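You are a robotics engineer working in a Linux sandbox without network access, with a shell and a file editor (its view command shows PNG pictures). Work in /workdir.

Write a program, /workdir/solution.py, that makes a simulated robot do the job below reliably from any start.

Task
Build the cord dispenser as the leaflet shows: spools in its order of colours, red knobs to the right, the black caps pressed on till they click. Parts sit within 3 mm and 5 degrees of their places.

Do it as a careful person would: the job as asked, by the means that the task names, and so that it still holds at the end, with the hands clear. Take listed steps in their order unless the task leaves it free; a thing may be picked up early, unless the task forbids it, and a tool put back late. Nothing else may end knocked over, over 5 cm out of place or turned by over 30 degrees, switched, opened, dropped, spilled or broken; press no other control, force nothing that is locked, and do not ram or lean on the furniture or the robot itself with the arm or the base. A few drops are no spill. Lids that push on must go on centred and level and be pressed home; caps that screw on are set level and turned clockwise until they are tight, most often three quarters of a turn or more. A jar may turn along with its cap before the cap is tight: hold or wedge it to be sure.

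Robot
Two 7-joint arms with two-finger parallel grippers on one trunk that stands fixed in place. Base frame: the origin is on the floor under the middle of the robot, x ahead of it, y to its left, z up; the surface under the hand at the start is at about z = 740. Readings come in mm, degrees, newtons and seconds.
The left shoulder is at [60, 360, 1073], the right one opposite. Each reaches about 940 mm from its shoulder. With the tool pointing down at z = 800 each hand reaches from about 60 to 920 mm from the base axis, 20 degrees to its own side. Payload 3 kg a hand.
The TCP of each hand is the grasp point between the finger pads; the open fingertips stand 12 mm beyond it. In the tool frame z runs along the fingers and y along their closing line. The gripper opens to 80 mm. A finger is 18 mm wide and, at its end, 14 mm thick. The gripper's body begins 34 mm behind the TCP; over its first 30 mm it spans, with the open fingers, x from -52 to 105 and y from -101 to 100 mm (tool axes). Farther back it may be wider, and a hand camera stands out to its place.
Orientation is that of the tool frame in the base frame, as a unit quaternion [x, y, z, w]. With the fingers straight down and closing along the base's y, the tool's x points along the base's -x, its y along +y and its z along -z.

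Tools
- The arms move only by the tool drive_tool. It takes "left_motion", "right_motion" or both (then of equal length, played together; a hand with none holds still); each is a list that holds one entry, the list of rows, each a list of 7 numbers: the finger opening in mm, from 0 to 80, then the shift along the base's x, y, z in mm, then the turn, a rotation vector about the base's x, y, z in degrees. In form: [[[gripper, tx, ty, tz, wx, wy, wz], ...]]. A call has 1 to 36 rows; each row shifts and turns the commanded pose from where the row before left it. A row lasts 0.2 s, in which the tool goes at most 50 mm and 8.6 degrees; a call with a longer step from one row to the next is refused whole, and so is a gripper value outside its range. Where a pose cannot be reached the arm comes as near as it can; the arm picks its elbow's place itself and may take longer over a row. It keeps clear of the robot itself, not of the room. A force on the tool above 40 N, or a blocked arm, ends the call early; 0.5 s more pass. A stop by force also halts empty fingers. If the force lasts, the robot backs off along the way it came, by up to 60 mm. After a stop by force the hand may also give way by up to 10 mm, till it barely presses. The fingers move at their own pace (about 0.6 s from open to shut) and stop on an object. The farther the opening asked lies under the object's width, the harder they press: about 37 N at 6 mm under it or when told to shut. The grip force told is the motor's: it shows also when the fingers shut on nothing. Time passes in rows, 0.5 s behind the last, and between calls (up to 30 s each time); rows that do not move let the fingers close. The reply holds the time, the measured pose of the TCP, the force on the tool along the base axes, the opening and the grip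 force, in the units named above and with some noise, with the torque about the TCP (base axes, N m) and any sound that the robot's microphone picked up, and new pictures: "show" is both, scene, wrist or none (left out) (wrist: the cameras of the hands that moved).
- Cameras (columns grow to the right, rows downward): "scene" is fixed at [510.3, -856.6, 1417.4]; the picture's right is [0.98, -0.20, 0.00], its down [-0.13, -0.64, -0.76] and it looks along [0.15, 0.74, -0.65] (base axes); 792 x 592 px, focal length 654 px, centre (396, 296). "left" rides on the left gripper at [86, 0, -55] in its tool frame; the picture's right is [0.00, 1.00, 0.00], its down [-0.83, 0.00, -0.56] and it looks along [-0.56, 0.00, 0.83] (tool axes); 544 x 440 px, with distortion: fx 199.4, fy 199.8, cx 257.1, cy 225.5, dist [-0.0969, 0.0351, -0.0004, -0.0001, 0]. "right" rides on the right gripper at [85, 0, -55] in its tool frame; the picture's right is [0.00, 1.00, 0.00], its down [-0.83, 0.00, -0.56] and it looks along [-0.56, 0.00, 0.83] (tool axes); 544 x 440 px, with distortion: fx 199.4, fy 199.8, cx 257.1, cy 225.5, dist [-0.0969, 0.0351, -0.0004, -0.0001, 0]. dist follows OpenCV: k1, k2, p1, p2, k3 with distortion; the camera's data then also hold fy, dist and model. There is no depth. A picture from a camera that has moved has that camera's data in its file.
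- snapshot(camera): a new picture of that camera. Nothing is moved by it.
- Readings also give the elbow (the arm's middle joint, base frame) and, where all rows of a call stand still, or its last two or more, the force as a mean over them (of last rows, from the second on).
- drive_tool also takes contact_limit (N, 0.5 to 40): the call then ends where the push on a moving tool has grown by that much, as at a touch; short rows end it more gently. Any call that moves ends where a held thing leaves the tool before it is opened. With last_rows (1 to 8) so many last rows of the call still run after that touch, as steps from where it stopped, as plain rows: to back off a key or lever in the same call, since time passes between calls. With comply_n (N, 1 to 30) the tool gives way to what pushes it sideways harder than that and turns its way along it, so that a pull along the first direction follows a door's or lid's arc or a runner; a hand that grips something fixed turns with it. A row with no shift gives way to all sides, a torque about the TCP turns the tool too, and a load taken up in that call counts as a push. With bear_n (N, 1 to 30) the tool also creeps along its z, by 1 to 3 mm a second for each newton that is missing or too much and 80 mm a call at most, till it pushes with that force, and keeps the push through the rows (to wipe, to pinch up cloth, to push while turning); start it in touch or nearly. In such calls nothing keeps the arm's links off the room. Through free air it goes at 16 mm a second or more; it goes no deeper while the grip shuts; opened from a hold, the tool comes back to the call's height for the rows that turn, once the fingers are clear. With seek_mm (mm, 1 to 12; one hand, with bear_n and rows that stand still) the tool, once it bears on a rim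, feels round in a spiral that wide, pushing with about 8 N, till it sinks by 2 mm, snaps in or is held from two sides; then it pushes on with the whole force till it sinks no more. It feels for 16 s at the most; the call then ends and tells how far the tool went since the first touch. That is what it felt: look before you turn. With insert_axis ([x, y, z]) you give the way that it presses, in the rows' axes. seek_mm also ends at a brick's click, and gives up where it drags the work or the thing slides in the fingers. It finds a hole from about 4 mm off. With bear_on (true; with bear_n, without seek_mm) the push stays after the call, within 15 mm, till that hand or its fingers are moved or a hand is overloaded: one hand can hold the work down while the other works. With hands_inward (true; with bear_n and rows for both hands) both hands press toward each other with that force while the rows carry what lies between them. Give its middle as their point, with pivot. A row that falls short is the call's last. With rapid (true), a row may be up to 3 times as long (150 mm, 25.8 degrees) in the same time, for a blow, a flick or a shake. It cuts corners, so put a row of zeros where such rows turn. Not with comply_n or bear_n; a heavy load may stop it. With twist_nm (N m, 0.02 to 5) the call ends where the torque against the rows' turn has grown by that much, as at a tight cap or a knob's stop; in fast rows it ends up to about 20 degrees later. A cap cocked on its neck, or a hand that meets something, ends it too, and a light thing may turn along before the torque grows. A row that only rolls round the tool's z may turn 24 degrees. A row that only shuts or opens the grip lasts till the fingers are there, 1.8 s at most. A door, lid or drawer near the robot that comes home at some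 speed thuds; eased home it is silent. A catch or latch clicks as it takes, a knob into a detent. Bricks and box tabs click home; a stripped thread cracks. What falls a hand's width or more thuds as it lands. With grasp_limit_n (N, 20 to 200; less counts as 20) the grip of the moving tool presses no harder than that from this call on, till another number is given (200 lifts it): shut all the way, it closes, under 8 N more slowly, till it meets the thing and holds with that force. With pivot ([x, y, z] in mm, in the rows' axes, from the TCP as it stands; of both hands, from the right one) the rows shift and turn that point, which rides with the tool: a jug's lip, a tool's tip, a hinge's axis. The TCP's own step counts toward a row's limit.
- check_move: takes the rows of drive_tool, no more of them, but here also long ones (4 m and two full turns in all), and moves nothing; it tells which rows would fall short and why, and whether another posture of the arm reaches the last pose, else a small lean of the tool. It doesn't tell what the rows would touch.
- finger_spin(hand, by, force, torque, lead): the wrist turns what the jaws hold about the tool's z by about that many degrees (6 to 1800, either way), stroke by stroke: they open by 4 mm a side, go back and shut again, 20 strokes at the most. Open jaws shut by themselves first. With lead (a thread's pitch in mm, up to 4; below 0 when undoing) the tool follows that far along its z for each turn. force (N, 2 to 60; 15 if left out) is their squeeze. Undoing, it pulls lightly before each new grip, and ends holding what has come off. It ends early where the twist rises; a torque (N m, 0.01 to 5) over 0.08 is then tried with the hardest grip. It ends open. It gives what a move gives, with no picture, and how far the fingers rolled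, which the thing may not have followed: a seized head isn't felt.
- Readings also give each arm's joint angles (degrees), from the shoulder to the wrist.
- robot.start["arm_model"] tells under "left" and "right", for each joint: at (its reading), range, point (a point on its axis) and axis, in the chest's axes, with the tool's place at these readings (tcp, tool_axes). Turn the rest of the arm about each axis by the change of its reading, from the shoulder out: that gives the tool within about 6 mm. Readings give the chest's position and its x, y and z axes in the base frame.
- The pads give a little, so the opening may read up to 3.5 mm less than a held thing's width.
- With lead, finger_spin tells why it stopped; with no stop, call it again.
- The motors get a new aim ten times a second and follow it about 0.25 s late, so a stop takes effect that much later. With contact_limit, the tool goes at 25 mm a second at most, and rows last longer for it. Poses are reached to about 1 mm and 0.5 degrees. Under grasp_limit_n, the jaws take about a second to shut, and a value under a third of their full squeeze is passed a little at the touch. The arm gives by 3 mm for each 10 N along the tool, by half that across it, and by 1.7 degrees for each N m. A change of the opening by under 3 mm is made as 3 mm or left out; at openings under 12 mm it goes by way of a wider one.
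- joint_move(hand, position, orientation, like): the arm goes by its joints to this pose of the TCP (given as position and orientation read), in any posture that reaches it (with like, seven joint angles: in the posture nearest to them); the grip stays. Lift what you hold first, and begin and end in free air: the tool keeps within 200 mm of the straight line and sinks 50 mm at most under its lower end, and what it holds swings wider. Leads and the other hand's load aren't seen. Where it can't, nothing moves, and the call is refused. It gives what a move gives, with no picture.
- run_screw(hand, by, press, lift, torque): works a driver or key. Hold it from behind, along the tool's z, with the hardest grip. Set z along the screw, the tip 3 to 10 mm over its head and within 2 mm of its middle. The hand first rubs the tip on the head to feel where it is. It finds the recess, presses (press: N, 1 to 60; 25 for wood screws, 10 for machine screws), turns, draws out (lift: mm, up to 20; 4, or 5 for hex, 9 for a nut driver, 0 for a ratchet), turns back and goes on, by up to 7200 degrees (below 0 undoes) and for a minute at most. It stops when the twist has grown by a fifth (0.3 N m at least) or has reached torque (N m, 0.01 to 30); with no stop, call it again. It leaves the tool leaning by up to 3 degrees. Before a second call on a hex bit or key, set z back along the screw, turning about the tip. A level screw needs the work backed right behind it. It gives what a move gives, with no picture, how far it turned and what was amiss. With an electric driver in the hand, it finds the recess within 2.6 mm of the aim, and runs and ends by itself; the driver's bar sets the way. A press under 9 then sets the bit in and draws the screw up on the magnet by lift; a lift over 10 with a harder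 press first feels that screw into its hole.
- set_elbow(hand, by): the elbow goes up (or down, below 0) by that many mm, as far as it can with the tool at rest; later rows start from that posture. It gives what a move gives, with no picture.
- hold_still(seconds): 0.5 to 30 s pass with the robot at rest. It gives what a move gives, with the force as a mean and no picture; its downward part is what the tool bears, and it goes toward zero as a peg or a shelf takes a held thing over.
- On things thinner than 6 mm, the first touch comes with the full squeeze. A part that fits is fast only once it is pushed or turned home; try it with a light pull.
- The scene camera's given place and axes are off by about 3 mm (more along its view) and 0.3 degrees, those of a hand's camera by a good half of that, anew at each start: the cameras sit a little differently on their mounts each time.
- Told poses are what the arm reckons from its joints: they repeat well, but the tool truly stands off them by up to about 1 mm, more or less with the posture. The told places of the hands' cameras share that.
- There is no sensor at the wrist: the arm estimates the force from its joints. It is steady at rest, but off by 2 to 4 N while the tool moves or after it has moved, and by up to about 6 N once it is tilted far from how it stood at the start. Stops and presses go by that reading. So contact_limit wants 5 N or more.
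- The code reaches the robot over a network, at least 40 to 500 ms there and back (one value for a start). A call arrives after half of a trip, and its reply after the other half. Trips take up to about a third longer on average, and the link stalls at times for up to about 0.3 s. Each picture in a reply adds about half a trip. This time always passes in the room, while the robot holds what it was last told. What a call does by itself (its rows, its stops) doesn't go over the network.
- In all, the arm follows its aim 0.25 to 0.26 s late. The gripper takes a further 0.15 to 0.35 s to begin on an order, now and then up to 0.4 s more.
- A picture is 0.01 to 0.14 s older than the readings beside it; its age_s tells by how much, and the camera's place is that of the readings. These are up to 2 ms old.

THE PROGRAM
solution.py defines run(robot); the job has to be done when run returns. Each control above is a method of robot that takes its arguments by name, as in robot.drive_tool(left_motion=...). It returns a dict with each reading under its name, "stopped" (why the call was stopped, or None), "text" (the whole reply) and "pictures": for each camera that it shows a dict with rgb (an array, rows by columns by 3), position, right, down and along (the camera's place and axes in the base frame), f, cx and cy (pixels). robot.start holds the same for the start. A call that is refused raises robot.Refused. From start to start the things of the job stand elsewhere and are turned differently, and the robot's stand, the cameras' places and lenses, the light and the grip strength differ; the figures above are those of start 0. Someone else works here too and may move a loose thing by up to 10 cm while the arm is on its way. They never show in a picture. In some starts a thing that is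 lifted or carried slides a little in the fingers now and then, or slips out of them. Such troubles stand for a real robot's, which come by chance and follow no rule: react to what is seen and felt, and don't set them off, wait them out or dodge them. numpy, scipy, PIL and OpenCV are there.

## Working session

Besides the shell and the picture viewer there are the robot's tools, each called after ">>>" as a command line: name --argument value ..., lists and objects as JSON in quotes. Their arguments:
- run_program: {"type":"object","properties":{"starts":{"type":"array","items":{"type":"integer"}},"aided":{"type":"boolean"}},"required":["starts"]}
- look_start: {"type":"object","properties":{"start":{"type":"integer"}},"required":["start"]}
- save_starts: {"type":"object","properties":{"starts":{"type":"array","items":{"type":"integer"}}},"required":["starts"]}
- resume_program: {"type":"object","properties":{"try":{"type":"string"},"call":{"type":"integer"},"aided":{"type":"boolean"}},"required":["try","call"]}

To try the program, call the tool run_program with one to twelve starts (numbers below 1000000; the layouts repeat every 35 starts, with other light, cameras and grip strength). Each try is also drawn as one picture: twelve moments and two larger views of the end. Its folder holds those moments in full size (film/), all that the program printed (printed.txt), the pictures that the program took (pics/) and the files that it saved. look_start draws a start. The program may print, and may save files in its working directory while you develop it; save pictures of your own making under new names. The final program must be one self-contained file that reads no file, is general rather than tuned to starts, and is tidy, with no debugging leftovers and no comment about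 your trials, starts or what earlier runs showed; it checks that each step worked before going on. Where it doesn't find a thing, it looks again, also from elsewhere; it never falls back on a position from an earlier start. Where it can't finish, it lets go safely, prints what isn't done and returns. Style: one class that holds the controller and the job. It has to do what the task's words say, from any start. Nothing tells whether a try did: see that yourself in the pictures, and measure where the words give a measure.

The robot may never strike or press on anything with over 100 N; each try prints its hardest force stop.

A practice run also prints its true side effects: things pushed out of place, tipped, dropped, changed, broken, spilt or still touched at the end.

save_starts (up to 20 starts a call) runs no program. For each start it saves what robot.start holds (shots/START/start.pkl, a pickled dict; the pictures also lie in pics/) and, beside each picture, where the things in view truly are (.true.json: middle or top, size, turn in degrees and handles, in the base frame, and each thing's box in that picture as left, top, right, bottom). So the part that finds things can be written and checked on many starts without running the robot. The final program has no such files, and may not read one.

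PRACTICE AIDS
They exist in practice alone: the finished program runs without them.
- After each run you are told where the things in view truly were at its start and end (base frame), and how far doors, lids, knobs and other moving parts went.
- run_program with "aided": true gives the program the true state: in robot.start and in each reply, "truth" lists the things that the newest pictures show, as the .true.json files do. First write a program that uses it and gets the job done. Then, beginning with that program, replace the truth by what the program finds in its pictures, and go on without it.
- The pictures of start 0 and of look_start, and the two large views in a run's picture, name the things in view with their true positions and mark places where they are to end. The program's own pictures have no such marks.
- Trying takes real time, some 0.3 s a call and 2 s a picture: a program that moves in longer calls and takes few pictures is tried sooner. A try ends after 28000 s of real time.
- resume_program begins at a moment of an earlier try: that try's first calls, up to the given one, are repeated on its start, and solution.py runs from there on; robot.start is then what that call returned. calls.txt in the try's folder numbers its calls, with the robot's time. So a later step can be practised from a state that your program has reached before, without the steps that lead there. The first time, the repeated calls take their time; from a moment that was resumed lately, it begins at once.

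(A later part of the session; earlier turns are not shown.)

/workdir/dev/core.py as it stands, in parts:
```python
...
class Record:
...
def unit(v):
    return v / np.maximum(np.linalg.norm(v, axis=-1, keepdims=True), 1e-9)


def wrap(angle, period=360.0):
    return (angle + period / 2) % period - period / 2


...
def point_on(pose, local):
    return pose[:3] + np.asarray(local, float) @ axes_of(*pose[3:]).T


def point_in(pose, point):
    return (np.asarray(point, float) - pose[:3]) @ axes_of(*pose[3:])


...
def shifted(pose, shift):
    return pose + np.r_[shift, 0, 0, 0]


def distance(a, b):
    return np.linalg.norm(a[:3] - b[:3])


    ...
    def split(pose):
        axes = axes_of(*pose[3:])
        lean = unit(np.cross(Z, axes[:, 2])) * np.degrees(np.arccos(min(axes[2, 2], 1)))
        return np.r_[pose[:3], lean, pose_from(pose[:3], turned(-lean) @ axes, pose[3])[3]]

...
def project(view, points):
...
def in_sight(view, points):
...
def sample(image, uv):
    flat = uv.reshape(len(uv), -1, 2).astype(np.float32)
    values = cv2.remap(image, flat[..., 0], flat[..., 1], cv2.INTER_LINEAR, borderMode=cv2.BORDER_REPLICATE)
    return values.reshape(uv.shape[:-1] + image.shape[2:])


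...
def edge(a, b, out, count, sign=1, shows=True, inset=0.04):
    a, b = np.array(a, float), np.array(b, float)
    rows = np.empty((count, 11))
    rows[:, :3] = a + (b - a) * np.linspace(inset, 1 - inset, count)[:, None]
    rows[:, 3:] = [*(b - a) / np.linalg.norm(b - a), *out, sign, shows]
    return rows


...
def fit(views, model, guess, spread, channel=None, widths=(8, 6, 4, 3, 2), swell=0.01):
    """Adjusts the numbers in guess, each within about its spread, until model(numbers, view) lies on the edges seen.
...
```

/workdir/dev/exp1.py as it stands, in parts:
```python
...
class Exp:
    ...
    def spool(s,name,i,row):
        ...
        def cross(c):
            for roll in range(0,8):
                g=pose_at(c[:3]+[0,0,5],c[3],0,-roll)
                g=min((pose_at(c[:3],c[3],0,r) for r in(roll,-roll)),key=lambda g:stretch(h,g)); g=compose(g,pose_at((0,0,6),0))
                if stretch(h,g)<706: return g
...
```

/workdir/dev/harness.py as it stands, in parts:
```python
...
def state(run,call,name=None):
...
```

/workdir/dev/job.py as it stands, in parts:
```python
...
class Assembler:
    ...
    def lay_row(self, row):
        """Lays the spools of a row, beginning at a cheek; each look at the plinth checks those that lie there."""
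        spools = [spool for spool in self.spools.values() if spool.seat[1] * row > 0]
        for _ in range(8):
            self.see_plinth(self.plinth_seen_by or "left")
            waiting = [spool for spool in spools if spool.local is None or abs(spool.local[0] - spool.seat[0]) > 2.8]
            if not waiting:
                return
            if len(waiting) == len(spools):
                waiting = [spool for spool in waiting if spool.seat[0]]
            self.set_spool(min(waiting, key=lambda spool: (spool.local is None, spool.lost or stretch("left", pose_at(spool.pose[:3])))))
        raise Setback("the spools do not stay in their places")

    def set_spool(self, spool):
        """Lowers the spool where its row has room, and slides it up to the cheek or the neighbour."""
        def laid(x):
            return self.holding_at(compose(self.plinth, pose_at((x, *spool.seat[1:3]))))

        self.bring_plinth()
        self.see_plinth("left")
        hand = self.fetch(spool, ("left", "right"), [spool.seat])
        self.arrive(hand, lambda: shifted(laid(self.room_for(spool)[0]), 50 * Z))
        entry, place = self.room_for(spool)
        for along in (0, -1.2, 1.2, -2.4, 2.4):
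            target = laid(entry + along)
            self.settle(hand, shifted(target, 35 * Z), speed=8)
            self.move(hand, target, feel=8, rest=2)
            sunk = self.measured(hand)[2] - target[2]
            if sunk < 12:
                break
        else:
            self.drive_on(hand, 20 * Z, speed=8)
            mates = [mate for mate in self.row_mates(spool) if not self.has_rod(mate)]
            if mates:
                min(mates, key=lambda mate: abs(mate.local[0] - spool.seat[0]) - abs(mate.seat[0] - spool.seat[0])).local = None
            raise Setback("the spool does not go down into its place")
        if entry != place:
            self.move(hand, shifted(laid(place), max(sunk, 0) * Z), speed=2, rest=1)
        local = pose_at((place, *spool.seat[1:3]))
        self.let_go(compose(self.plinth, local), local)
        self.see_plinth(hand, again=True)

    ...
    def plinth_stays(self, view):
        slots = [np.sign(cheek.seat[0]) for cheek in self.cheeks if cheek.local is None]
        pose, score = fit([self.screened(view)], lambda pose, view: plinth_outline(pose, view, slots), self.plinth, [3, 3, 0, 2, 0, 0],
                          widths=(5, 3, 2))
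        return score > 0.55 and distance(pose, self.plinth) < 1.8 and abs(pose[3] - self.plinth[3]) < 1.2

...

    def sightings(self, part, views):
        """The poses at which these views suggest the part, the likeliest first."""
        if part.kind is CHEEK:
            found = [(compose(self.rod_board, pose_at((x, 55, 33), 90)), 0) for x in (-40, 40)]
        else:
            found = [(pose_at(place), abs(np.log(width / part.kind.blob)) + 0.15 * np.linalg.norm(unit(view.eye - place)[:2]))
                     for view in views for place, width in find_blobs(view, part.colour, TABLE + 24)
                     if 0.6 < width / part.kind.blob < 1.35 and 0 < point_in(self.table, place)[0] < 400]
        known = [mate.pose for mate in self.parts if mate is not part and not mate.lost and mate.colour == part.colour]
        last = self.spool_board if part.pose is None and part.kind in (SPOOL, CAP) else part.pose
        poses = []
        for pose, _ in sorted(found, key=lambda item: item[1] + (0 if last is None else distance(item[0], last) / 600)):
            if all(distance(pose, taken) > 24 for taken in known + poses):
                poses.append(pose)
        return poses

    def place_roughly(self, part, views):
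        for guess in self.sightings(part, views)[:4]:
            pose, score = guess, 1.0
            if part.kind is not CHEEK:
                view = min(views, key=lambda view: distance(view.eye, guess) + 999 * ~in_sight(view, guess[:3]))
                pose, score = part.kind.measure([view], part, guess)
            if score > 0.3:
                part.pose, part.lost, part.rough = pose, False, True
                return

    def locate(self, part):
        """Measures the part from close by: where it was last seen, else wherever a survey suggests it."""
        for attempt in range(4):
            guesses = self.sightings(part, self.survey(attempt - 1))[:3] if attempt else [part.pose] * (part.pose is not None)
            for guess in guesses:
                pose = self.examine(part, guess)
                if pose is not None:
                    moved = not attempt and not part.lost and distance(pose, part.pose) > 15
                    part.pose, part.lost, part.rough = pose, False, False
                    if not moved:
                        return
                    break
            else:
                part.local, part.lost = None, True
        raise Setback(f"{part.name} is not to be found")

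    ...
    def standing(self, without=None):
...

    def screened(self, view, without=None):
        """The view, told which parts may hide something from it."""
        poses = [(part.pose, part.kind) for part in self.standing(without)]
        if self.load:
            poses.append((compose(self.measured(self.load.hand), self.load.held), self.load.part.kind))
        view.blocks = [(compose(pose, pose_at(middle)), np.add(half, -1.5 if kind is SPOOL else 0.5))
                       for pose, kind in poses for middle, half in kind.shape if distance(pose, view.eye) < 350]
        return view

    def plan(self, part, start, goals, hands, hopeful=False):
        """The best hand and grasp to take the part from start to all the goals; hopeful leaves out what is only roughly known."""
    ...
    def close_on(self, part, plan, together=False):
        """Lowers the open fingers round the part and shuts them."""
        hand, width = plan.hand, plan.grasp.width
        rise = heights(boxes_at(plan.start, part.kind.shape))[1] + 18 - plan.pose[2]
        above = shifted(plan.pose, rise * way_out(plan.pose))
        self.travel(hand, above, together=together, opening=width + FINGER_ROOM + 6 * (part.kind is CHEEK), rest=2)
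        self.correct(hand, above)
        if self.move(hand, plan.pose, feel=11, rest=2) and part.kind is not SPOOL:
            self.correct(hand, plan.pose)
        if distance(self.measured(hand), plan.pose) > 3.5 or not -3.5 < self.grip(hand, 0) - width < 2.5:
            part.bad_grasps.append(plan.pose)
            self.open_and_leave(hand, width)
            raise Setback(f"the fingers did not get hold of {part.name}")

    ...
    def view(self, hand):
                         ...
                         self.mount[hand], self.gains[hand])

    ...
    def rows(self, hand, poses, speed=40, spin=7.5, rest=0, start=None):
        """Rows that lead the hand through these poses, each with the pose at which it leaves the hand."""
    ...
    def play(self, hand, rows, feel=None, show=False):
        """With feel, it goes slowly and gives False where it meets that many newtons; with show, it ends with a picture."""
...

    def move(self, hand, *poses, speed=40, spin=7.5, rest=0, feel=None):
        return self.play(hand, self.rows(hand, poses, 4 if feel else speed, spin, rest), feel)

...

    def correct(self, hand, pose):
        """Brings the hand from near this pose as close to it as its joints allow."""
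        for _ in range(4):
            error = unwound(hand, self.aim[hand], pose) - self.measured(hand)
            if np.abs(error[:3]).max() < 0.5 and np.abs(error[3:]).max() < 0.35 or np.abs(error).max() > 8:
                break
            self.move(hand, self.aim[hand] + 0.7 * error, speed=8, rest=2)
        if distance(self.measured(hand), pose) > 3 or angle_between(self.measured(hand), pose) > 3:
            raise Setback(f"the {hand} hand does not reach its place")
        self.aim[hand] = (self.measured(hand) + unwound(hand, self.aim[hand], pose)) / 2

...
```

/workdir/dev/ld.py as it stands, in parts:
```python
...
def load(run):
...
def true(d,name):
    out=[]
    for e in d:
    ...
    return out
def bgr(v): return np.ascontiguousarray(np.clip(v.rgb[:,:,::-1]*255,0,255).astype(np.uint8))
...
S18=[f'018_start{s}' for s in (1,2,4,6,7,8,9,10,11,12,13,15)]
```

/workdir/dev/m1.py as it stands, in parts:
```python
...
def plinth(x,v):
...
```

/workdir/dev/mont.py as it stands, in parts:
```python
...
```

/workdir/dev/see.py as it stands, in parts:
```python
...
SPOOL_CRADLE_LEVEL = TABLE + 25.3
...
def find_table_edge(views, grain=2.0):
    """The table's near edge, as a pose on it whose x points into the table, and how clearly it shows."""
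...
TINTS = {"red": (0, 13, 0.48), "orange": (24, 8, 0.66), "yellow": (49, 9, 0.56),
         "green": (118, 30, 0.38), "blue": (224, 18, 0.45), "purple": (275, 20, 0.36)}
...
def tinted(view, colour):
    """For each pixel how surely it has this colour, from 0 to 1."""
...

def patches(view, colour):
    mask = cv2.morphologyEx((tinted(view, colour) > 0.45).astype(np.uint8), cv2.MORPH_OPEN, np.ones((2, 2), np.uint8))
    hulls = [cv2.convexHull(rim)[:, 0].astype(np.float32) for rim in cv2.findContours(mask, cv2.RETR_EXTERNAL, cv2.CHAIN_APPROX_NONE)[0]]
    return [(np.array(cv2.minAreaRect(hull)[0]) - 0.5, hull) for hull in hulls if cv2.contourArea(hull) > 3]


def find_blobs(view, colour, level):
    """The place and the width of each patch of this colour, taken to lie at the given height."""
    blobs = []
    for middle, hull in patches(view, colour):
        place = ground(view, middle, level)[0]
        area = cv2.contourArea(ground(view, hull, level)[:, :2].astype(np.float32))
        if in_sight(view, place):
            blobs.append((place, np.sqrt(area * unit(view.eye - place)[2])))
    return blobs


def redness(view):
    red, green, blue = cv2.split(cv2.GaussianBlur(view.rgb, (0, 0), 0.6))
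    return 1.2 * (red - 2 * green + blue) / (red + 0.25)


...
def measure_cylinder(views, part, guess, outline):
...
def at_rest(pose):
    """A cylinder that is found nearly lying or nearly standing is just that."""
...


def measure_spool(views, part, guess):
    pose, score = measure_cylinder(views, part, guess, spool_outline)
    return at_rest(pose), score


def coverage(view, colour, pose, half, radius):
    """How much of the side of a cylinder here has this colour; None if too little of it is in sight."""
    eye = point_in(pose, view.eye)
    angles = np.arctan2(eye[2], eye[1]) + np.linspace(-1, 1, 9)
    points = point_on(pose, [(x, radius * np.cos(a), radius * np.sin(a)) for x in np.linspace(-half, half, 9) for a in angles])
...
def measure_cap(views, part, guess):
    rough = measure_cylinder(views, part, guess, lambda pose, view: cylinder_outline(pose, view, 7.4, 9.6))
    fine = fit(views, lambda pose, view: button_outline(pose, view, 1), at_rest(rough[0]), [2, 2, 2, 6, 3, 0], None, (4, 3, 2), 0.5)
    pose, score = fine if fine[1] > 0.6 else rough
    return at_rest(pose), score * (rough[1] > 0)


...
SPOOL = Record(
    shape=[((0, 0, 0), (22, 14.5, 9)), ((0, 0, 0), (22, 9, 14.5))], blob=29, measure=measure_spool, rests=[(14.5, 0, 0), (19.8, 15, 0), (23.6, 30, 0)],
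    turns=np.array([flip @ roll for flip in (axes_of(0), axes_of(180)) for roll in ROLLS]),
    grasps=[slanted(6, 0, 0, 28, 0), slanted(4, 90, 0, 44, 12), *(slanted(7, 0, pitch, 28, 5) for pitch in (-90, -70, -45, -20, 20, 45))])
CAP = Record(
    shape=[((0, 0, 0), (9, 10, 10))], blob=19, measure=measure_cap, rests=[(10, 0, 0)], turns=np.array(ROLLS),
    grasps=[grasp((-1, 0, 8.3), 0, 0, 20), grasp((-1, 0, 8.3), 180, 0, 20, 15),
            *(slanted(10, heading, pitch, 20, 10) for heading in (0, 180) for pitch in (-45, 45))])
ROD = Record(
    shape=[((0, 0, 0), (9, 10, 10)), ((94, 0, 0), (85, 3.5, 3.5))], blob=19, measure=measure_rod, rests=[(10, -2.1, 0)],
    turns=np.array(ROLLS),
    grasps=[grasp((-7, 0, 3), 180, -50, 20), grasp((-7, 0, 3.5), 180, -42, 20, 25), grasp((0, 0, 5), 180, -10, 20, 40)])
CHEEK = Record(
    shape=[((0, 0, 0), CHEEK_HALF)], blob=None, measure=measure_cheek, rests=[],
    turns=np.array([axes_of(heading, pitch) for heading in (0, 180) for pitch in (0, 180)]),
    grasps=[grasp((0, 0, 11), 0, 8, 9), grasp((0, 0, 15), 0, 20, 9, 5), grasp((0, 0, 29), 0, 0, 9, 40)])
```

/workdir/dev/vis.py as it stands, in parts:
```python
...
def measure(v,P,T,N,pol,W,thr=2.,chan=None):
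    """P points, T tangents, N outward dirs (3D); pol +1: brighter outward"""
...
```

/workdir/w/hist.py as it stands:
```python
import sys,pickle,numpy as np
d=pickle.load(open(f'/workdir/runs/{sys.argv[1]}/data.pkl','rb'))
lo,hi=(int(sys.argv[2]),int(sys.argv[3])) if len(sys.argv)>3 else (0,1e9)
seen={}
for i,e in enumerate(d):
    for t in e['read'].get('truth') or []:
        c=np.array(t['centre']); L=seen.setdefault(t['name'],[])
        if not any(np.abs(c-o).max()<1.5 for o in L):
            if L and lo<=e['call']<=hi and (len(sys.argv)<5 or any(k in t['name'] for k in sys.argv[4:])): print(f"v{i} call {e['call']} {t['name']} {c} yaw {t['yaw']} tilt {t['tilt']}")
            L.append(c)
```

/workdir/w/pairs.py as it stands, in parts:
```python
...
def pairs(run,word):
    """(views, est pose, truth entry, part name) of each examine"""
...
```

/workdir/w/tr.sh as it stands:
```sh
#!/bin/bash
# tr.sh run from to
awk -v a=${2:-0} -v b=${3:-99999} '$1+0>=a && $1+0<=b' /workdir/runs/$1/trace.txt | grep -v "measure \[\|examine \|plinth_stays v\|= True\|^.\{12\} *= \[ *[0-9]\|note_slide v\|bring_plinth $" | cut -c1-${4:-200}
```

```bash
cd /workdir; cat > w/t2.py <<'E'
import sys; sys.path.insert(0,'/workdir/w')
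from pairs import *
import collections
D=[]
for run in [f'023_start{i}' for i in range(1,9)]+['025_start1','025_start3']:
    for views,est,t,name,score,ij in pairs(run,'spool'):
        if score<0.4 or abs(t['centre'][2]-765.5)>1: continue
        for v in views: v.tints={}
        D.append((run,views,est,t,name))
pickle.dump(D,open('w/spoolpairs.pkl','wb')); print(len(D))
E
python w/t2.py; cat > w/t3.py <<'E'
import sys; sys.path.insert(0,'/workdir/w')
from pairs import *
import collections
D=pickle.load(open('w/spoolpairs.pkl','rb'))
def report(f,label):
    R=collections.defaultdict(list); rows=[]
    for run,views,est,t,name in D:
        if abs(wrap(est[3]-t['yaw']-90,180))>20: continue
        p=f(views,est,name); e=p[:3]-t['centre']; rows.append((run,name,[*e,wrap(p[3]-t['yaw']-90,180)]))
    print(label)
    for run,name,e in rows: R[name].append(e)
    for k,v in R.items():
        v=np.array(v); print('  ',k.ljust(7),len(v),'med',np.median(v,0),'sd',v.std(0),'max',np.abs(v).max(0))
def top(views,est,name):
    v=min(views,key=lambda v:abs(unit(point_in(est,v.eye))[0]))
    g=est.copy(); g[2]=765.3
    return fit([v],spool_outline,g,[3,3,0,5,0,0],lambda view:tinted(view,name),(4,3,2),0.7)[0]
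def both(views,est,name):
    g=est.copy(); g[2]=765.3
    return fit(views,spool_outline,g,[3,3,0,5,0,0],lambda view:tinted(view,name),(4,3,2),0.7)[0]
def chroma(name):
    h=np.radians(TINTS[name][0])
    def f(view):
        r,g,b=cv2.split(cv2.GaussianBlur(view.rgb,(0,0),0.6))
        return 1.5*((r-(g+b)/2)*np.cos(h)+0.866*(g-b)*np.sin(h))/(np.maximum(np.maximum(r,g),b)+0.1)
    return f
def topc(views,est,name):
    v=min(views,key=lambda v:abs(unit(point_in(est,v.eye))[0]))
    g=est.copy(); g[2]=765.3
    return fit([v],spool_outline,g,[3,3,0,5,0,0],chroma(name),(4,3,2),0.7)[0]
def bothc(views,est,name):
    return fit(views,spool_outline,est,[3,3,3,5,0,0],chroma(name),(4,3,2),0.7)[0]
report(lambda v,e,n:e,'base'); report(top,'top');report(both,'both z');report(topc,'topc');report(bothc,'bothc')
E
python w/t3.py
```

```text
127
base
   green   11 med [-0.2  0.2  0.1  0.4] sd [0.39 0.57 0.63 0.13] max [0.7 1.3 1.2 0.6]
   purple  14 med [-0.05  0.95  0.    0.3 ] sd [0.32 0.59 0.46 0.31] max [0.6 1.6 1.1 0.7]
   blue    24 med [ 0.1   0.55 -0.25  0.55] sd [0.33 0.52 0.67 0.75] max [1.1 2.  1.7 2.2]
   orange  15 med [ 0.6  1.2 -0.2  1.6] sd [0.51 0.65 0.64 0.48] max [1.6 2.  1.2 2.2]
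   red     15 med [0.  0.6 0.  0.7] sd [0.38 0.64 0.56 0.32] max [0.8 1.8 1.  0.9]
   yellow  48 med [0.55 0.1  0.25 0.95] sd [0.75 0.93 1.09 1.19] max [2.5 2.5 3.7 3.6]
top
   green   11 med [ 0.12 -0.02  0.3   0.11] sd [0.48 0.58 0.39 0.56] max [0.83 1.04 0.7  1.19]
   purple  14 med [0.19 0.44 0.3  0.15] sd [0.39 0.59 0.26 0.55] max [1.23 1.19 0.7  1.06]
   blue    24 med [0.26 0.15 0.3  0.2 ] sd [0.59 0.53 0.2  0.45] max [2.6  1.43 0.7  1.56]
   orange  15 med [1.23 0.49 0.3  1.27] sd [0.34 0.63 0.4  0.59] max [1.81 1.31 0.7  1.77]
   red     15 med [0.32 0.51 0.3  0.7 ] sd [0.6  0.56 0.49 0.46] max [2.   1.37 0.7  1.39]
   yellow  48 med [ 0.97 -0.02  0.3   0.28] sd [0.72 0.73 0.35 1.61] max [2.64 2.02 0.7  4.79]
both z
   green   11 med [-0.14  0.09  0.3   0.34] sd [0.35 0.53 0.39 0.23] max [0.66 1.2  0.7  0.74]
   purple  14 med [-0.    0.84  0.3   0.26] sd [0.27 0.62 0.26 0.48] max [0.58 1.47 0.7  1.25]
   blue    24 med [0.08 0.65 0.3  0.31] sd [0.37 0.52 0.2  0.48] max [1.31 1.58 0.7  1.66]
   orange  15 med [0.78 0.64 0.3  1.55] sd [0.45 0.56 0.4  0.51] max [1.56 1.41 0.7  2.27]
   red     15 med [-0.04  0.67  0.3   0.37] sd [0.42 0.53 0.49 0.38] max [0.85 1.36 0.7  0.91]
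   yellow  48 med [0.69 0.18 0.3  0.93] sd [0.7  0.61 0.35 0.52] max [2.49 1.69 0.7  1.83]
topc
   green   11 med [ 0.31 -0.01  0.3   0.57] sd [0.43 0.54 0.39 0.39] max [0.82 0.99 0.7  1.07]
   purple  14 med [0.17 0.63 0.3  1.21] sd [0.42 0.61 0.26 0.66] max [1.   1.29 0.7  1.89]
   blue    24 med [0.24 0.28 0.3  1.17] sd [0.58 0.6  0.2  0.77] max [2.17 1.67 0.7  2.47]
   orange  15 med [0.56 0.52 0.3  1.02] sd [0.29 0.63 0.4  0.51] max [1.11 1.42 0.7  1.58]
   red     15 med [0.45 0.59 0.3  1.3 ] sd [0.58 0.55 0.49 0.5 ] max [1.92 1.41 0.7  2.09]
   yellow  48 med [ 0.85 -0.1   0.3   0.35] sd [0.73 0.79 0.35 1.6 ] max [2.37 2.02 0.7  4.88]
bothc
   green   11 med [ 0.14 -0.04  0.    0.32] sd [0.41 0.5  0.63 0.17] max [0.74 0.97 1.42 0.76]
   purple  14 med [ 0.06  0.44 -0.16  0.29] sd [0.3  0.57 0.45 0.31] max [0.6  1.16 1.29 0.72]
   blue    24 med [ 0.12  0.24 -0.27  0.5 ] sd [0.32 0.52 0.6  0.6 ] max [1.11 1.55 1.54 1.99]
   orange  15 med [ 0.38  0.44 -0.04  0.71] sd [0.39 0.57 0.73 0.33] max [1.25 1.51 1.71 1.38]
   red     15 med [0.08 0.51 0.11 0.78] sd [0.4  0.58 0.56 0.35] max [0.92 1.58 1.12 1.3 ]
   yellow  48 med [ 0.47  0.13 -0.01  0.84] sd [0.71 0.7  1.27 0.7 ] max [2.24 1.94 2.96 3.3 ]
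```

```bash
cd /workdir; cat > w/ed.py <<'E'
def sub(path,old,new,count=1):
    p='/workdir/dev/'+path; s=open(p).read()
    assert s.count(old)>=1,('missing',old[:60])
    assert count==0 or s.count(old)==count,('count',s.count(old),old[:60])
    open(p,'w').write(s.replace(old,new))
def between(path,a,b,new):
    p='/workdir/dev/'+path; s=open(p).read()
    assert s.count(a)==1,('a',s.count(a),a)
    i=s.index(a); j=s.index(b,i+len(a))
    open(p,'w').write(s[:i]+new+s[j:])
E
cat > w/e1.py <<'E'
from ed import *
between('see.py','def patches(','def find_blobs','''def patches(view, colour):
    """The middle and the hull of each solid patch of this colour."""
    mask = cv2.morphologyEx((tinted(view, colour) > 0.45).astype(np.uint8), cv2.MORPH_OPEN, np.ones((2, 2), np.uint8))
    found = []
    for rim in cv2.findContours(mask, cv2.RETR_EXTERNAL, cv2.CHAIN_APPROX_NONE)[0]:
        hull, (left, top, width, height) = cv2.convexHull(rim)[:, 0], cv2.boundingRect(rim)
        inside = cv2.fillConvexPoly(np.zeros((height, width), np.uint8), hull - [left, top], 1) > 0
        solid = mask[top:top + height, left:left + width][inside].mean() > (0.7 if colour == "black" else 0.45)
        if solid and cv2.contourArea(hull) > 3:
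            found.append((np.array(cv2.minAreaRect(hull)[0]) - 0.5, hull.astype(np.float32)))
    return found


''')
sub('see.py','''def redness(view):''','''def chroma(view, colour):
    """How strongly each pixel leans to this colour's hue; unlike tinted, it changes evenly across an edge."""
    red, green, blue = cv2.split(cv2.GaussianBlur(view.rgb, (0, 0), 0.6))
    hue = np.radians(TINTS[colour][0])
    lean = (red - (green + blue) / 2) * np.cos(hue) + 0.866 * (green - blue) * np.sin(hue)
    return (1.5 * lean / (np.maximum(np.maximum(red, green), blue) + 0.1)).astype(np.float32)


def redness(view):''')
sub('see.py','''    pose, score = measure_cylinder(views, part, guess, spool_outline)
    return at_rest(pose), score
''','''    pose, score = measure_cylinder(views, part, guess, spool_outline)
    pose = at_rest(pose)
    cradled = abs(pose[2] - SPOOL_CRADLE_LEVEL) < 4 and not pose[4]
    if cradled:
        pose[2] = SPOOL_CRADLE_LEVEL
    spread = [3, 3, 0 if cradled or len(views) == 1 else 3, 5, 0, 0]
    return fit(views, spool_outline, pose, spread, lambda view: chroma(view, part.colour), (4, 3, 2), 0.7)[0], score
''')
between('job.py','    def place_roughly','    def locate','''    def place_roughly(self, part, views):
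        best = 0.3
        for guess in self.sightings(part, views)[:4]:
            pose, score = guess, 1.0
            if part.kind is not CHEEK:
                view = min(views, key=lambda view: distance(view.eye, guess) + 999 * ~in_sight(view, guess[:3]))
                pose, score = part.kind.measure([view], part, guess)
            if score > best:
                part.pose, part.lost, part.rough, best = pose, False, True, score
            if best > 0.7:
                break

''')
sub('job.py','''        poses = [(part.pose, part.kind) for part in self.standing(without)]''','''        poses = [(part.pose, part.kind) for part in self.standing(without) if not part.rough]''')
sub('job.py','''        return score > 0.55 and distance(pose, self.plinth) < 1.8 and abs(pose[3] - self.plinth[3]) < 1.2''',
'''        shift = np.cross((pose - self.plinth)[:3], unit(self.plinth[:3] - view.eye))
        return score > 0.55 and np.linalg.norm(shift) < 1.8 and abs(pose[3] - self.plinth[3]) < 1.2''')
sub('job.py','''            if len(waiting) == len(spools):
                waiting = [spool for spool in waiting if spool.seat[0]]
''','''            waiting = [spool for spool in waiting if spool.seat[0]] or waiting
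''')
sub('job.py','beginning at a cheek; each','first those at the cheeks; each')
sub('job.py','''            self.move(hand, target, feel=8, rest=2)
            sunk =''','''            if self.move(hand, shifted(target, 23 * Z), speed=2, feel=6):
                self.move(hand, target, feel=8, rest=2)
            sunk =''')
sub('job.py','''    def move(self, hand, *poses, speed=40, spin=7.5, rest=0, feel=None):
        return self.play(hand, self.rows(hand, poses, 4 if feel else speed, spin, rest), feel)''','''    def move(self, hand, *poses, speed=40, spin=7.5, rest=0, feel=None):
        return self.play(hand, self.rows(hand, poses, min(speed, 4) if feel else speed, spin, rest), feel)''')
sub('job.py','''    def correct(self, hand, pose):
        """Brings the hand from near this pose as close to it as its joints allow."""''','''    def correct(self, hand, pose, leeway=0.5):
        """Brings the hand from near this pose to within leeway of it, if its joints allow."""''')
sub('job.py','''np.abs(error[:3]).max() < 0.5 and np.abs(error[3:]).max() < 0.35 or np.abs(error).max() > 8:''','''np.abs(error / [1, 1, 1, 0.7, 0.7, 0.7]).max() < leeway or np.abs(error).max() > 8:''')
sub('job.py','''        self.correct(hand, above)
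        if self.move(hand, plan.pose, feel=11, rest=2) and part.kind is not SPOOL:
            self.correct(hand, plan.pose)''','''        self.correct(hand, above, 1.0)
        if self.move(hand, plan.pose, feel=11, rest=2):
            self.correct(hand, plan.pose, 1.2 if part.kind is SPOOL else 0.7)''')
E
cd w; python e1.py; cd ..; cat > w/t1.py <<'E'
import sys; sys.path.insert(0,'/workdir/dev')
from ld import *
from harness import state
for run in S18+[f'023_start{i}' for i in range(1,9)]+['025_start1']:
    d=load(run); 
    s=state('025_start1',10)
    if not run.startswith('018'): s=state(run,30,'fetch') if 0 else s
    views=[e['v'] for e in d[:3]]
    s.table=find_table_edge(views)[0]
    T=true(d[:6],'spool board'); s.spool_board=T[0]
    out=[]
    for p in s.parts: p.lost,p.pose=True,None
    for p in s.parts[2:]:
        s.place_roughly(p,views)
        n={v:k+' cord spool' for k,v in dict(cherry='red',canary='yellow',iris='purple',fern='green',cobalt='blue',tangerine='orange').items()}.get(p.colour) if p.kind is SPOOL else 'rod cap' if p.kind is CAP else 'spool rod'
        if p.lost: out.append('LOST '+p.name); continue
        c=point_on(p.pose,(85,0,0)) if p.kind is ROD else p.pose[:3]
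        e=min(distance(t,c) for t in true(d[:3],n))
        if e>4: out.append(f'{p.name} {e:.0f}')
    print(run,out)
E
python w/t1.py
```

```text
018_start1 ['the yellow spool 7']
018_start2 ['the second cap 4']
018_start4 ['the second cap 5']
018_start6 ['the yellow spool 10']
018_start7 ['the orange spool 8', 'the second rod 6', 'the first cap 108']
018_start8 ['the orange spool 8', 'the second cap 4']
018_start9 []
018_start10 ['the yellow spool 9']
018_start11 ['the orange spool 9']
018_start12 []
018_start13 []
018_start15 ['the yellow spool 9']
023_start1 ['the yellow spool 8']
023_start2 []
023_start3 ['the first cap 68']
023_start4 ['the yellow spool 7', 'the first cap 4']
023_start5 ['the yellow spool 9']
023_start6 ['the yellow spool 9']
023_start7 ['the orange spool 7', 'the first rod 4', 'the second rod 6']
023_start8 ['the orange spool 8', 'the yellow spool 10']
025_start1 ['the yellow spool 7']
```

```bash
cd /workdir; cat > w/t1.py <<'E'
import sys; sys.path.insert(0,'/workdir/dev')
from ld import *
from harness import state
ims=[]
for run in ['018_start7','023_start3']:
    d=load(run); 
    s=state('025_start1',10)
    views=[e['v'] for e in d[:3]]
    s.table=find_table_edge(views)[0]
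    T=true(d[:6],'spool board'); s.spool_board=T[0]
    for p in s.parts: p.lost,p.pose=True,None
    for p in s.parts[2:-2]: s.place_roughly(p,views)
    p=s.caps[0]
    print(true(d[:3],'rod cap'))
    for g in s.sightings(p,views)[:6]:
        v=min(views, key=lambda view: distance(view.eye, g) + 999 * ~in_sight(view, g[:3]))
        pose,sc=p.kind.measure([v],p,g); print(g[:3],pose,sc)
        im=cv2.resize(bgr(v),None,fx=4,fy=4,interpolation=cv2.INTER_CUBIC); c=project(v,pose[:3])*4
        ims.append(cv2.getRectSubPix(im,(160,160),tuple(map(float,c))))
    while len(ims)%6: ims.append(np.zeros((160,160,3),np.uint8))
cv2.imwrite('w/a.png',np.vstack([np.hstack(ims[i:i+6]) for i in (0,6)]))
E
python w/t1.py
```

```text
[array([694., 210., 761., 180.,   0.,   0.]), array([694., 130., 761., 180.,   0.,   0.])]
[802.7 211.1 764. ] [802.2 211.1 764.    0.   90.    0. ] 0.782608695652174
[693.  128.3 764. ] [693.1 129.9 763.9  -0.    0.    0. ] 0.8913043478260869
[693.  210.3 764. ] [693.7 208.7 763.7  91.1   0.    0. ] 0.8260869565217391
[708.1  -7.2 764. ] [ 704.5  -12.   764.  -179.8    0.     0. ] 0.45652173913043476
[740.8 132.4 764. ] [742.4 137.  764.3   0.1   0.    0. ] 0.7391304347826086
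[840.3 349.1 764. ] [840.3 349.1 764.    0.    0.    0. ] 0.0
[array([644.,  60., 761., 180.,   0.,   0.]), array([644., -20., 761., 180.,   0.,   0.])]
[704.9   1.1 764. ] [709.3  -1.8 764.  160.8   0.    0. ] 0.7391304347826086
[645.6  61.8 764. ] [643.4  61.2 763.9  92.8   0.    0. ] 0.8695652173913043
[645.3 -20.8 764. ] [ 645.1  -21.9  763.7 -179.9   90.     0. ] 0.782608695652174
[705.5  42.5 764. ] [705.5  42.5 764.    0.    0.    0. ] 0.0
[766.9  31.8 764. ] [766.9  31.8 764.    0.    0.    0. ] 0.0
[704.  -36.7 764. ] [704.  -36.7 764.    0.    0.    0. ] 0.0
```

View /workdir/w/a.png

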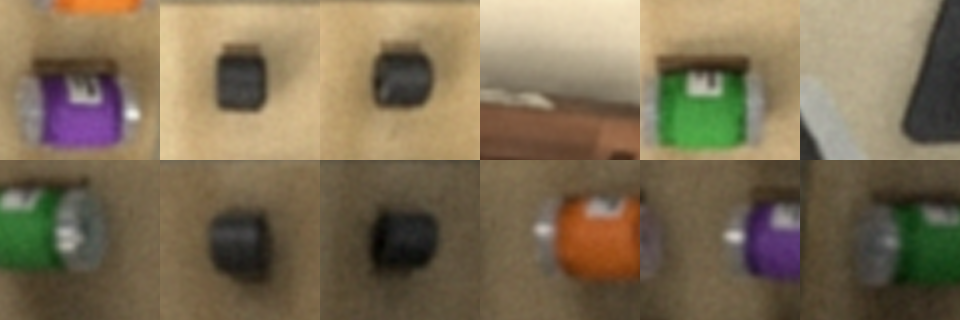

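```bash
cd /workdir; cat > w/e1.py <<'E'
from ed import *
sub('see.py','''    return at_rest(pose), score * (rough[1] > 0)
''','''    black = min(sample(tinted(view, "black"), project(view, point_on(pose, 5 * np.vstack([np.eye(3), -np.eye(3)])))).mean() for view in views)
    return at_rest(pose), score * min(black / 0.7, 1) * (rough[1] > 0)
''')
sub('job.py','''        known = [mate.pose for mate in self.parts if mate is not part and not mate.lost and mate.colour == part.colour]
        last =''','''        known = self.lookalikes(part)
        last =''')
sub('job.py','''        known = [mate.pose for mate in self.parts if mate is not part and not mate.lost and mate.colour == part.colour]
        places =''','''        known = self.lookalikes(part)
        places =''')
sub('job.py','''    def sightings(self, part, views):''','''    def lookalikes(self, part):
        """The poses of known parts that might be taken for this one: those of its colour, and for a cap the spools' shadows."""
        return [mate.pose for mate in self.standing(part) if mate.colour == part.colour or part.kind is CAP and mate.kind is SPOOL]

    def sightings(self, part, views):''')
E
cd w; python e1.py; cd ..; python w/t1.py
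```

```text
[array([694., 210., 761., 180.,   0.,   0.]), array([694., 130., 761., 180.,   0.,   0.])]
[693.  128.3 764. ] [693.1 129.9 763.9  -0.    0.    0. ] 0.8913043478260869
[693.  210.3 764. ] [693.7 208.7 763.7  91.1   0.    0. ] 0.8260869565217391
[708.1  -7.2 764. ] [ 704.5  -12.   764.  -179.8    0.     0. ] 0.28768006744592084
[840.3 349.1 764. ] [840.3 349.1 764.    0.    0.    0. ] 0.0
[ 767.6 -136.7  764. ] [ 765.4 -129.3  764.   171.3    0.     0. ] 0.049125013144119926
[ 815.8 -100.6  764. ] [ 815.8 -100.6  764.     0.     0.     0. ] 0.0
[array([644.,  60., 761., 180.,   0.,   0.]), array([644., -20., 761., 180.,   0.,   0.])]
[645.6  61.8 764. ] [643.4  61.2 763.9  92.8   0.    0. ] 0.8695652173913043
[645.3 -20.8 764. ] [ 645.1  -21.9  763.7 -179.9   90.     0. ] 0.782608695652174
[766.9  31.8 764. ] [766.9  31.8 764.    0.    0.    0. ] 0.0
[ 884.7 -126.4  764. ] [ 884.7 -126.4  764.     0.     0.     0. ] 0.0
[ 809.8 -477.1  764. ] [ 813.5 -478.   765.   163.9    0.     0. ] 0.461065789927607
[ 533.9 -143.3  764. ] [ 533.9 -143.3  764.     0.     0.     0. ] 0.0
```

>>> run_program --starts '[1,3]' --aided true

```text
start 1: the program ran to its end; ended at 692 s after 274 calls; force stops 0; side effects: none; picture: runs/026_start1/film.png
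truly, at the start (base frame, mm): dispenser plinth middle [747.0, -83.0, 757.0], turned -109.0 degrees; dispenser cheek middle [784.0, -320.0, 781.0], turned -91.0 degrees; dispenser cheek middle [782.0, -400.0, 781.0], turned -91.0 degrees; cherry cord spool middle [767.0, 130.0, 765.0], turned 0.0 degrees; tangerine cord spool middle [705.0, 210.0, 765.0], turned 0.0 degrees; canary cord spool middle [829.0, 130.0, 765.0], turned 0.0 degrees; fern cord spool middle [705.0, 130.0, 765.0], turned 0.0 degrees; cobalt cord spool middle [829.0, 210.0, 765.0], turned 0.0 degrees; iris cord spool middle [767.0, 210.0, 765.0], turned 0.0 degrees; spool rod middle [632.0, -358.0, 767.0], turned 179.0 degrees; spool rod middle [687.0, -359.0, 767.0], turned 179.0 degrees; rod cap middle [644.0, 210.0, 761.0], turned 180.0 degrees; rod cap middle [644.0, 130.0, 761.0], turned 180.0 degrees; spool board middle [740.0, 170.0, 749.0], turned -90.0 degrees; spool pack middle [622.0, 425.0, 759.0], turned -95.0 degrees; spool pack middle [710.0, 425.0, 759.0], turned -84.0 degrees
truly, at the end (base frame, mm): dispenser plinth middle [674.0, -34.0, 757.0], turned -91.0 degrees; dispenser cheek middle [672.0, -109.0, 783.0], turned -91.0 degrees; dispenser cheek middle [675.0, 40.0, 786.0], turned -91.0 degrees; cherry cord spool middle [648.0, 12.0, 782.0], turned 179.0 degrees; tangerine cord spool middle [646.0, -34.0, 782.0], turned 179.0 degrees; canary cord spool middle [644.0, -79.0, 782.0], turned 178.0 degrees; fern cord spool middle [703.0, 11.0, 783.0], turned -4.0 degrees; cobalt cord spool middle [702.0, -34.0, 782.0], turned -1.0 degrees; iris cord spool middle [701.0, -81.0, 782.0], turned 0.0 degrees; spool rod middle [645.0, -37.0, 783.0], turned -178.0 degrees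; spool rod middle [701.0, -38.0, 784.0], turned -172.0 degrees; rod cap middle [703.0, 55.0, 787.0], turned -158.0 degrees; rod cap middle [647.0, 56.0, 784.0], turned -178.0 degrees; spool pack middle [622.0, 425.0, 759.0], turned -95.0 degrees; calculator middle [350.0, -580.0, 810.0], turned 174.0 degrees; spool pack middle [622.0, 519.0, 759.0], turned -86.0 degrees
The cord dispenser is built.
worst 5.2 far 0 dispenser cheek [-0.5 -0.3  4.3] 4; spool rod [-0.3 -0.9  2.2] 9; rod cap [-0.3 -0.6  5.2] 23 [] cpu 31

start 3: the program ran to its end; ended at 1008 s after 352 calls; force stops 1, the hardest at 43 N; side effects: none; picture: runs/026_start3/film.png
truly, at the start (base frame, mm): dispenser plinth middle [731.0, -216.0, 757.0], turned -86.0 degrees; dispenser cheek middle [797.0, -486.0, 781.0], turned -100.0 degrees; dispenser cheek middle [783.0, -564.0, 781.0], turned -100.0 degrees; cherry cord spool middle [767.0, -20.0, 765.0], turned 0.0 degrees; tangerine cord spool middle [705.0, 60.0, 765.0], turned 0.0 degrees; canary cord spool middle [829.0, -20.0, 765.0], turned 0.0 degrees; fern cord spool middle [705.0, -20.0, 765.0], turned 0.0 degrees; cobalt cord spool middle [829.0, 60.0, 765.0], turned 0.0 degrees; iris cord spool middle [767.0, 60.0, 765.0], turned 0.0 degrees; spool rod middle [642.0, -499.0, 767.0], turned 170.0 degrees; spool rod middle [696.0, -509.0, 767.0], turned 170.0 degrees; rod cap middle [644.0, 60.0, 761.0], turned 180.0 degrees; rod cap middle [644.0, -20.0, 761.0], turned 180.0 degrees; spool pack middle [622.0, 275.0, 759.0], turned -95.0 degrees; spool board middle [740.0, 20.0, 749.0], turned -90.0 degrees; spool pack middle [710.0, 275.0, 759.0], turned -84.0 degrees
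truly, at the end (base frame, mm): dispenser plinth middle [612.0, -163.0, 757.0], turned -92.0 degrees; dispenser cheek middle [609.0, -238.0, 782.0], turned -92.0 degrees; dispenser cheek middle [614.0, -89.0, 782.0], turned -92.0 degrees; cherry cord spool middle [585.0, -116.0, 782.0], turned 178.0 degrees; tangerine cord spool middle [584.0, -162.0, 782.0], turned 178.0 degrees; canary cord spool middle [582.0, -207.0, 783.0], turned -2.0 degrees; fern cord spool middle [641.0, -118.0, 782.0], turned 177.0 degrees; cobalt cord spool middle [640.0, -165.0, 783.0], turned -2.0 degrees; iris cord spool middle [638.0, -210.0, 782.0], turned 178.0 degrees; spool rod middle [584.0, -166.0, 782.0], turned 178.0 degrees; spool rod middle [640.0, -167.0, 782.0], turned 178.0 degrees; rod cap middle [643.0, -75.0, 782.0], turned 178.0 degrees; spool pack middle [622.0, 369.0, 759.0], turned -86.0 degrees; spool pack middle [622.0, 275.0, 759.0], turned -95.0 degrees; spool pack middle [710.0, 369.0, 759.0], turned -92.0 degrees; rod board middle [736.0, -515.0, 753.0], turned -100.0 degrees
The cord dispenser is built.
worst 1.6 far 0  ['281:the cap has not clicked'] cpu 45
```

```bash
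cd /workdir; w/tr.sh 026_start1 140 274 210 | sed 's/red \[.*//' | tail -n +22; python w/hist.py 026_start1 140 400 cheek "spool rod" "rod cap"
```

```text
 163  419.5  back_plinth first rod
 163  419.5   put_finger left [-78.30 -28.00 29.90]
 167  430.5   measure_slide v65 -> [[  -2.2    0.2   -7.6 -180.2  -50.2    0. ] 0.85]
 167  430.5   =  held-gripped [-0.  -0.2 -0.  -0.1 -0.   0.1] true-est [ 0.4 -0.1  0.5] yaw 178.0 tilt 90
 169  433.3  thread first rod 295.80
 172  446.4   let_go [ 644.5 -128.2  781.9   89.2    0.     0. ] [ 88.8 -28.   13.9 180.    0.    0. ]
 173  449.4  centre_rod first rod 3.00
 173  449.4   see_plinth right
 176  463.0    = [v66 v67] plinth [673.9 -39.7 768.  -90.7] true-est [ 0.1 -0.3 -0.3] 
 176  463.0   locate first rod
 178  469.5    =  [ 644.8 -128.4  782.4   89.3    0.     0. ] true-est [ 0.4 -0.2 -0.4] yaw 179.0 tilt 90
 178  469.5 set_rod second rod
 178  469.5  locate second rod
 180  477.3   =  [ 685.5 -443.7  766.6   88.3    0.     0. ] true-est [-0.3  1.   0.4] yaw 179.0 tilt 90
 180  477.3  fetch second rod [right] [[ 88.8  28.   13.9 180.    0.    0. ] [295.8  28.   13.9 180.    0.    0. ]]
 180  477.3   close_on second rod plan(right [ -7.   0.   3. 180. -50.   0.] at [ 685.3 -450.7  769.6  -91.7  -50.     0. ] cost 59)
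 188  494.6    =  w 18.9
 189  495.8   = right
 189  495.8  back_plinth second rod
 189  495.8   put_finger left [-78.30 28.00 29.90]
 193  506.2   measure_slide v73 -> [[  -2.7   -0.1   -7.5 -180.2  -50.3    0. ] 0.82]
 193  506.2   =  held-gripped [-0.   0.1 -0.  -0.1 -0.   0.2] true-est [-0.2 -0.1  0.1] yaw 180.0 tilt 90
 194  507.8  thread second rod 295.80
 197  521.0   let_go [ 700.9 -128.8  781.9   89.3    0.     0. ] [ 88.8  28.   13.9 180.    0.    0. ]
 198  524.0  centre_rod second rod 3.00
 198  524.0   see_plinth right
 201  537.4    = [v74 v75] plinth [673.3 -39.6 767.9 -91. ] true-est [ 0.7 -0.4  0. ] 
 201  537.4   locate second rod
 203  542.6    =  [ 700.  -128.5  782.3   89.     0.     0. ] true-est [-0.5  0.5 -0.3] yaw 179.0 tilt 90
 203  542.6 set_cap first cap first rod
 203  542.6  see_plinth left
 206  552.9   = [v78 v79] plinth [674.1 -39.7 768.1 -91. ] true-est [-0.1 -0.3 -0. ] 
 206  552.9  fetch first cap [left] [[-91.2 -28.   13.9   0.    0.    0. ] [-109.2  -28.    13.9    0.     0.     0. ]]
 206  552.9   locate first cap
 208  558.5     facing_bore left [647.6 129.5 761.2  92.3   0.    0. ]
 209  560.5    =  [647.6 129.5 761.2 272.3   0.    0. ] true-est [ 0.5 -0.7 -0.2] yaw -180.0 tilt 90
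 209  560.5   close_on first cap plan(left [-1.   0.   8.3  0.   0.   0. ] at [647.6 130.5 769.5 -87.7   0.    0. ] cost 2)
 212  566.5    =  w 18.9
 213  567.7   = left
 214  569.9   =  held-gripped [ 0.  0.  0.  0. -0.  0.] true-est [ 0.6 -0.7 -0.1] yaw 178.0 tilt 90
 214  569.9  put_finger right [ 97.3 -28.   13.9]
 217  577.4  slip_on first cap
 223  586.3   span 188.2 F [-0.2, 1.4, 0.7] [-0.7, -2.1, -0.4]
 223  586.3   let_go [647.6  50.  782.  -91.    0.    0. ] [-89.2 -28.   13.9   0.    0.    0. ]
 224  589.3  put_finger left [-103.2  -28.    13.9]
 226  594.1  press_home first cap
 227  595.2   span 197.3 F [-0.6, 0.5, -0.3] [1.0, -4.2, -0.1]
 228  596.4   span 196.9 F [-1.3, 5.7, -0.5] [0.9, -8.5, -0.1]
 229  597.6   span 196.5 F [0.8, 9.7, -0.1] [-0.3, -13.3, -1.3]
 230  598.8     left [649.2  74.3 788.  -90.4  16.8   0.1] F [3.4, 13.5, -1.5] w 0.0 right [ 640.6 -144.4  788.4  -91.5  -16.4   -0. ] F [-1.0, -15.6, -1.0] w 0.0  ['heard: snap']
 230  598.8   span 194.7 F [3.4, 13.5, -1.5] [-1.0, -15.6, -1.0]
 232  602.0 set_cap second cap second rod
 232  602.0  see_plinth left
 235  611.1   = [v85 v86] plinth [674.1 -37.  768.2 -91.8] true-est [-0.1  0.  -0.2] 
 235  611.1  fetch second cap [left] [[-91.2  28.   13.9   0.    0.    0. ] [-109.2   28.    13.9    0.     0.     0. ]]
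 235  611.1   locate second cap
 237  617.1     facing_bore left [646.4 209.6 761.1  91.3   0.    0. ]
 238  619.1    =  [646.4 209.6 761.1 271.3   0.    0. ] true-est [ 0.6 -0.4 -0.1] yaw 180.0 tilt 90
 238  619.1   close_on second cap plan(left [-1.   0.   8.3  0.   0.   0. ] at [646.4 210.6 769.4 -88.7   0.    0. ] cost 2)
 241  625.3    =  w 18.9
 242  626.5   = left
 243  629.3   =  held-gripped [ 0.  0.  0.  0. -0.  0.] true-est [ 0.2 -0.1 -0. ] yaw -180.0 tilt 90
 243  629.3  put_finger right [97.3 28.  13.9]
 246  636.9  slip_on second cap
 249  642.2   span 188.2 F [1.9, 2.0, 2.0] [-0.5, -3.7, -0.7]
 249  642.2   let_go [705.   51.2 782.1 -91.8   0.    0. ] [-89.2  28.   13.9   0.    0.    0. ]
 250  645.2  put_finger left [-103.2   28.    13.9]
 252  649.2  press_home second cap
 253  650.4   span 197.1 F [1.1, 0.5, 0.0] [-0.8, -6.3, -0.7]
 254  651.6   span 197.1 F [0.9, 4.8, -0.1] [-1.0, -11.0, -0.5]
 255  652.8   span 196.5 F [1.4, 7.2, -0.4] [-0.4, -13.6, -0.9]
 256  654.0   span 195.9 F [1.7, 12.7, 1.3] [-0.7, -17.2, -1.0]
 257  655.1     left [705.8  75.3 788.6 -91.2  16.8   0.1] F [1.7, 15.3, 0.5] w 0.0 right [ 694.  -142.4  788.5  -92.3  -16.4   -0. ] F [-0.3, -20.3, -0.3] w 0.0  ['heard: snap']
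 257  655.1   span 193.9 F [1.7, 15.3, 0.5] [-0.3, -20.3, -0.3]
 259  658.5 centre_rod first rod
 259  658.5  see_plinth right
 262  670.7   = [v92 v93] plinth [673.9 -33.5 768.  -91.4] true-est [ 0.1 -0.5  0.4] 
 262  670.7  locate first rod
 264  676.0   =  [ 643.4 -122.5  783.    88.6    0.     0. ] true-est [ 0.5  0.6 -0. ] yaw -178.0 tilt 89
 264  676.0 centre_rod second rod
 264  676.0  see_plinth right
 266  681.2   = [v96 v97] plinth [674.  -33.3 767.8 -91.4] true-est [-0.  -0.7  0.4] 
 266  681.2  locate second rod
 268  686.3   =  [ 699.3 -122.8  782.3   88.6    0.     0. ] true-est [-0.1  0.4  1.7] yaw -172.0 tilt 88
 268  686.3 recover 
 271  691.7 dispenser cheek [ 1.5 -0.7  1.3] 0
 271  691.7 dispenser cheek [-0.5 -0.3  4.3] 4
 271  691.7 fern cord spool [0.2 0.2 0.7] 3.0
 271  691.7 cobalt cord spool [-0.5 -0.  -0.3] 0
 271  691.7 iris cord spool [ 0.8 -0.2 -0.3] 1.0
 271  691.7 cherry cord spool [ 0.2  1.2 -0.3] 0
 271  691.7 tangerine cord spool [ 0.5  0.  -0.3] 0
 271  691.7 canary cord spool [-0.2 -1.2 -0.3] 1.0
 271  691.7 spool rod [-0.3 -0.9  2.2] 9.0
 271  691.7 spool rod [-0.3 -0.9  1.2] 3.0
 271  691.7 rod cap [-0.3 -0.6  5.2] 23.0
 271  691.7 rod cap [-0.3 -0.6  2.2] 3.0
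 271  691.7 VERDICT worst 5.2 far 0 dispenser cheek [-0.5 -0.3  4.3] 4; spool rod [-0.3 -0.9  2.2] 9; rod cap [-0.3 -0.6  5.2] 23 | []
v64 call 164 spool rod [ 633. -358.  791.] yaw 178.0 tilt 90
v65 call 167 spool rod [ 644. -250.  782.] yaw 178.0 tilt 90
v66 call 175 spool rod [646. -43. 782.] yaw 179.0 tilt 90
v72 call 190 spool rod [ 688. -359.  791.] yaw 178.0 tilt 90
v73 call 193 spool rod [ 700. -251.  782.] yaw 180.0 tilt 90
v74 call 200 spool rod [701. -44. 782.] yaw 179.0 tilt 90
v83 call 214 rod cap [647.  89. 817.] yaw 178.0 tilt 90
v85 call 234 dispenser cheek [ 671. -112.  782.] yaw -92.0 tilt 0
v85 call 234 dispenser cheek [676.  37. 782.] yaw -92.0 tilt 0
v85 call 234 spool rod [646. -39. 782.] yaw 178.0 tilt 90
v85 call 234 spool rod [701. -42. 782.] yaw 178.0 tilt 90
v85 call 234 rod cap [649.  54. 782.] yaw 178.0 tilt 90
v90 call 243 rod cap [706.  91. 817.] yaw -180.0 tilt 90
v92 call 261 dispenser cheek [ 672. -109.  783.] yaw -91.0 tilt 0
v92 call 261 dispenser cheek [675.  40. 786.] yaw -91.0 tilt 4
v92 call 261 spool rod [645. -37. 783.] yaw -178.0 tilt 89
v92 call 261 spool rod [701. -38. 784.] yaw -172.0 tilt 88
v92 call 261 rod cap [703.  55. 787.] yaw -158.0 tilt 88
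v92 call 261 rod cap [647.  56. 784.] yaw -178.0 tilt 89
```

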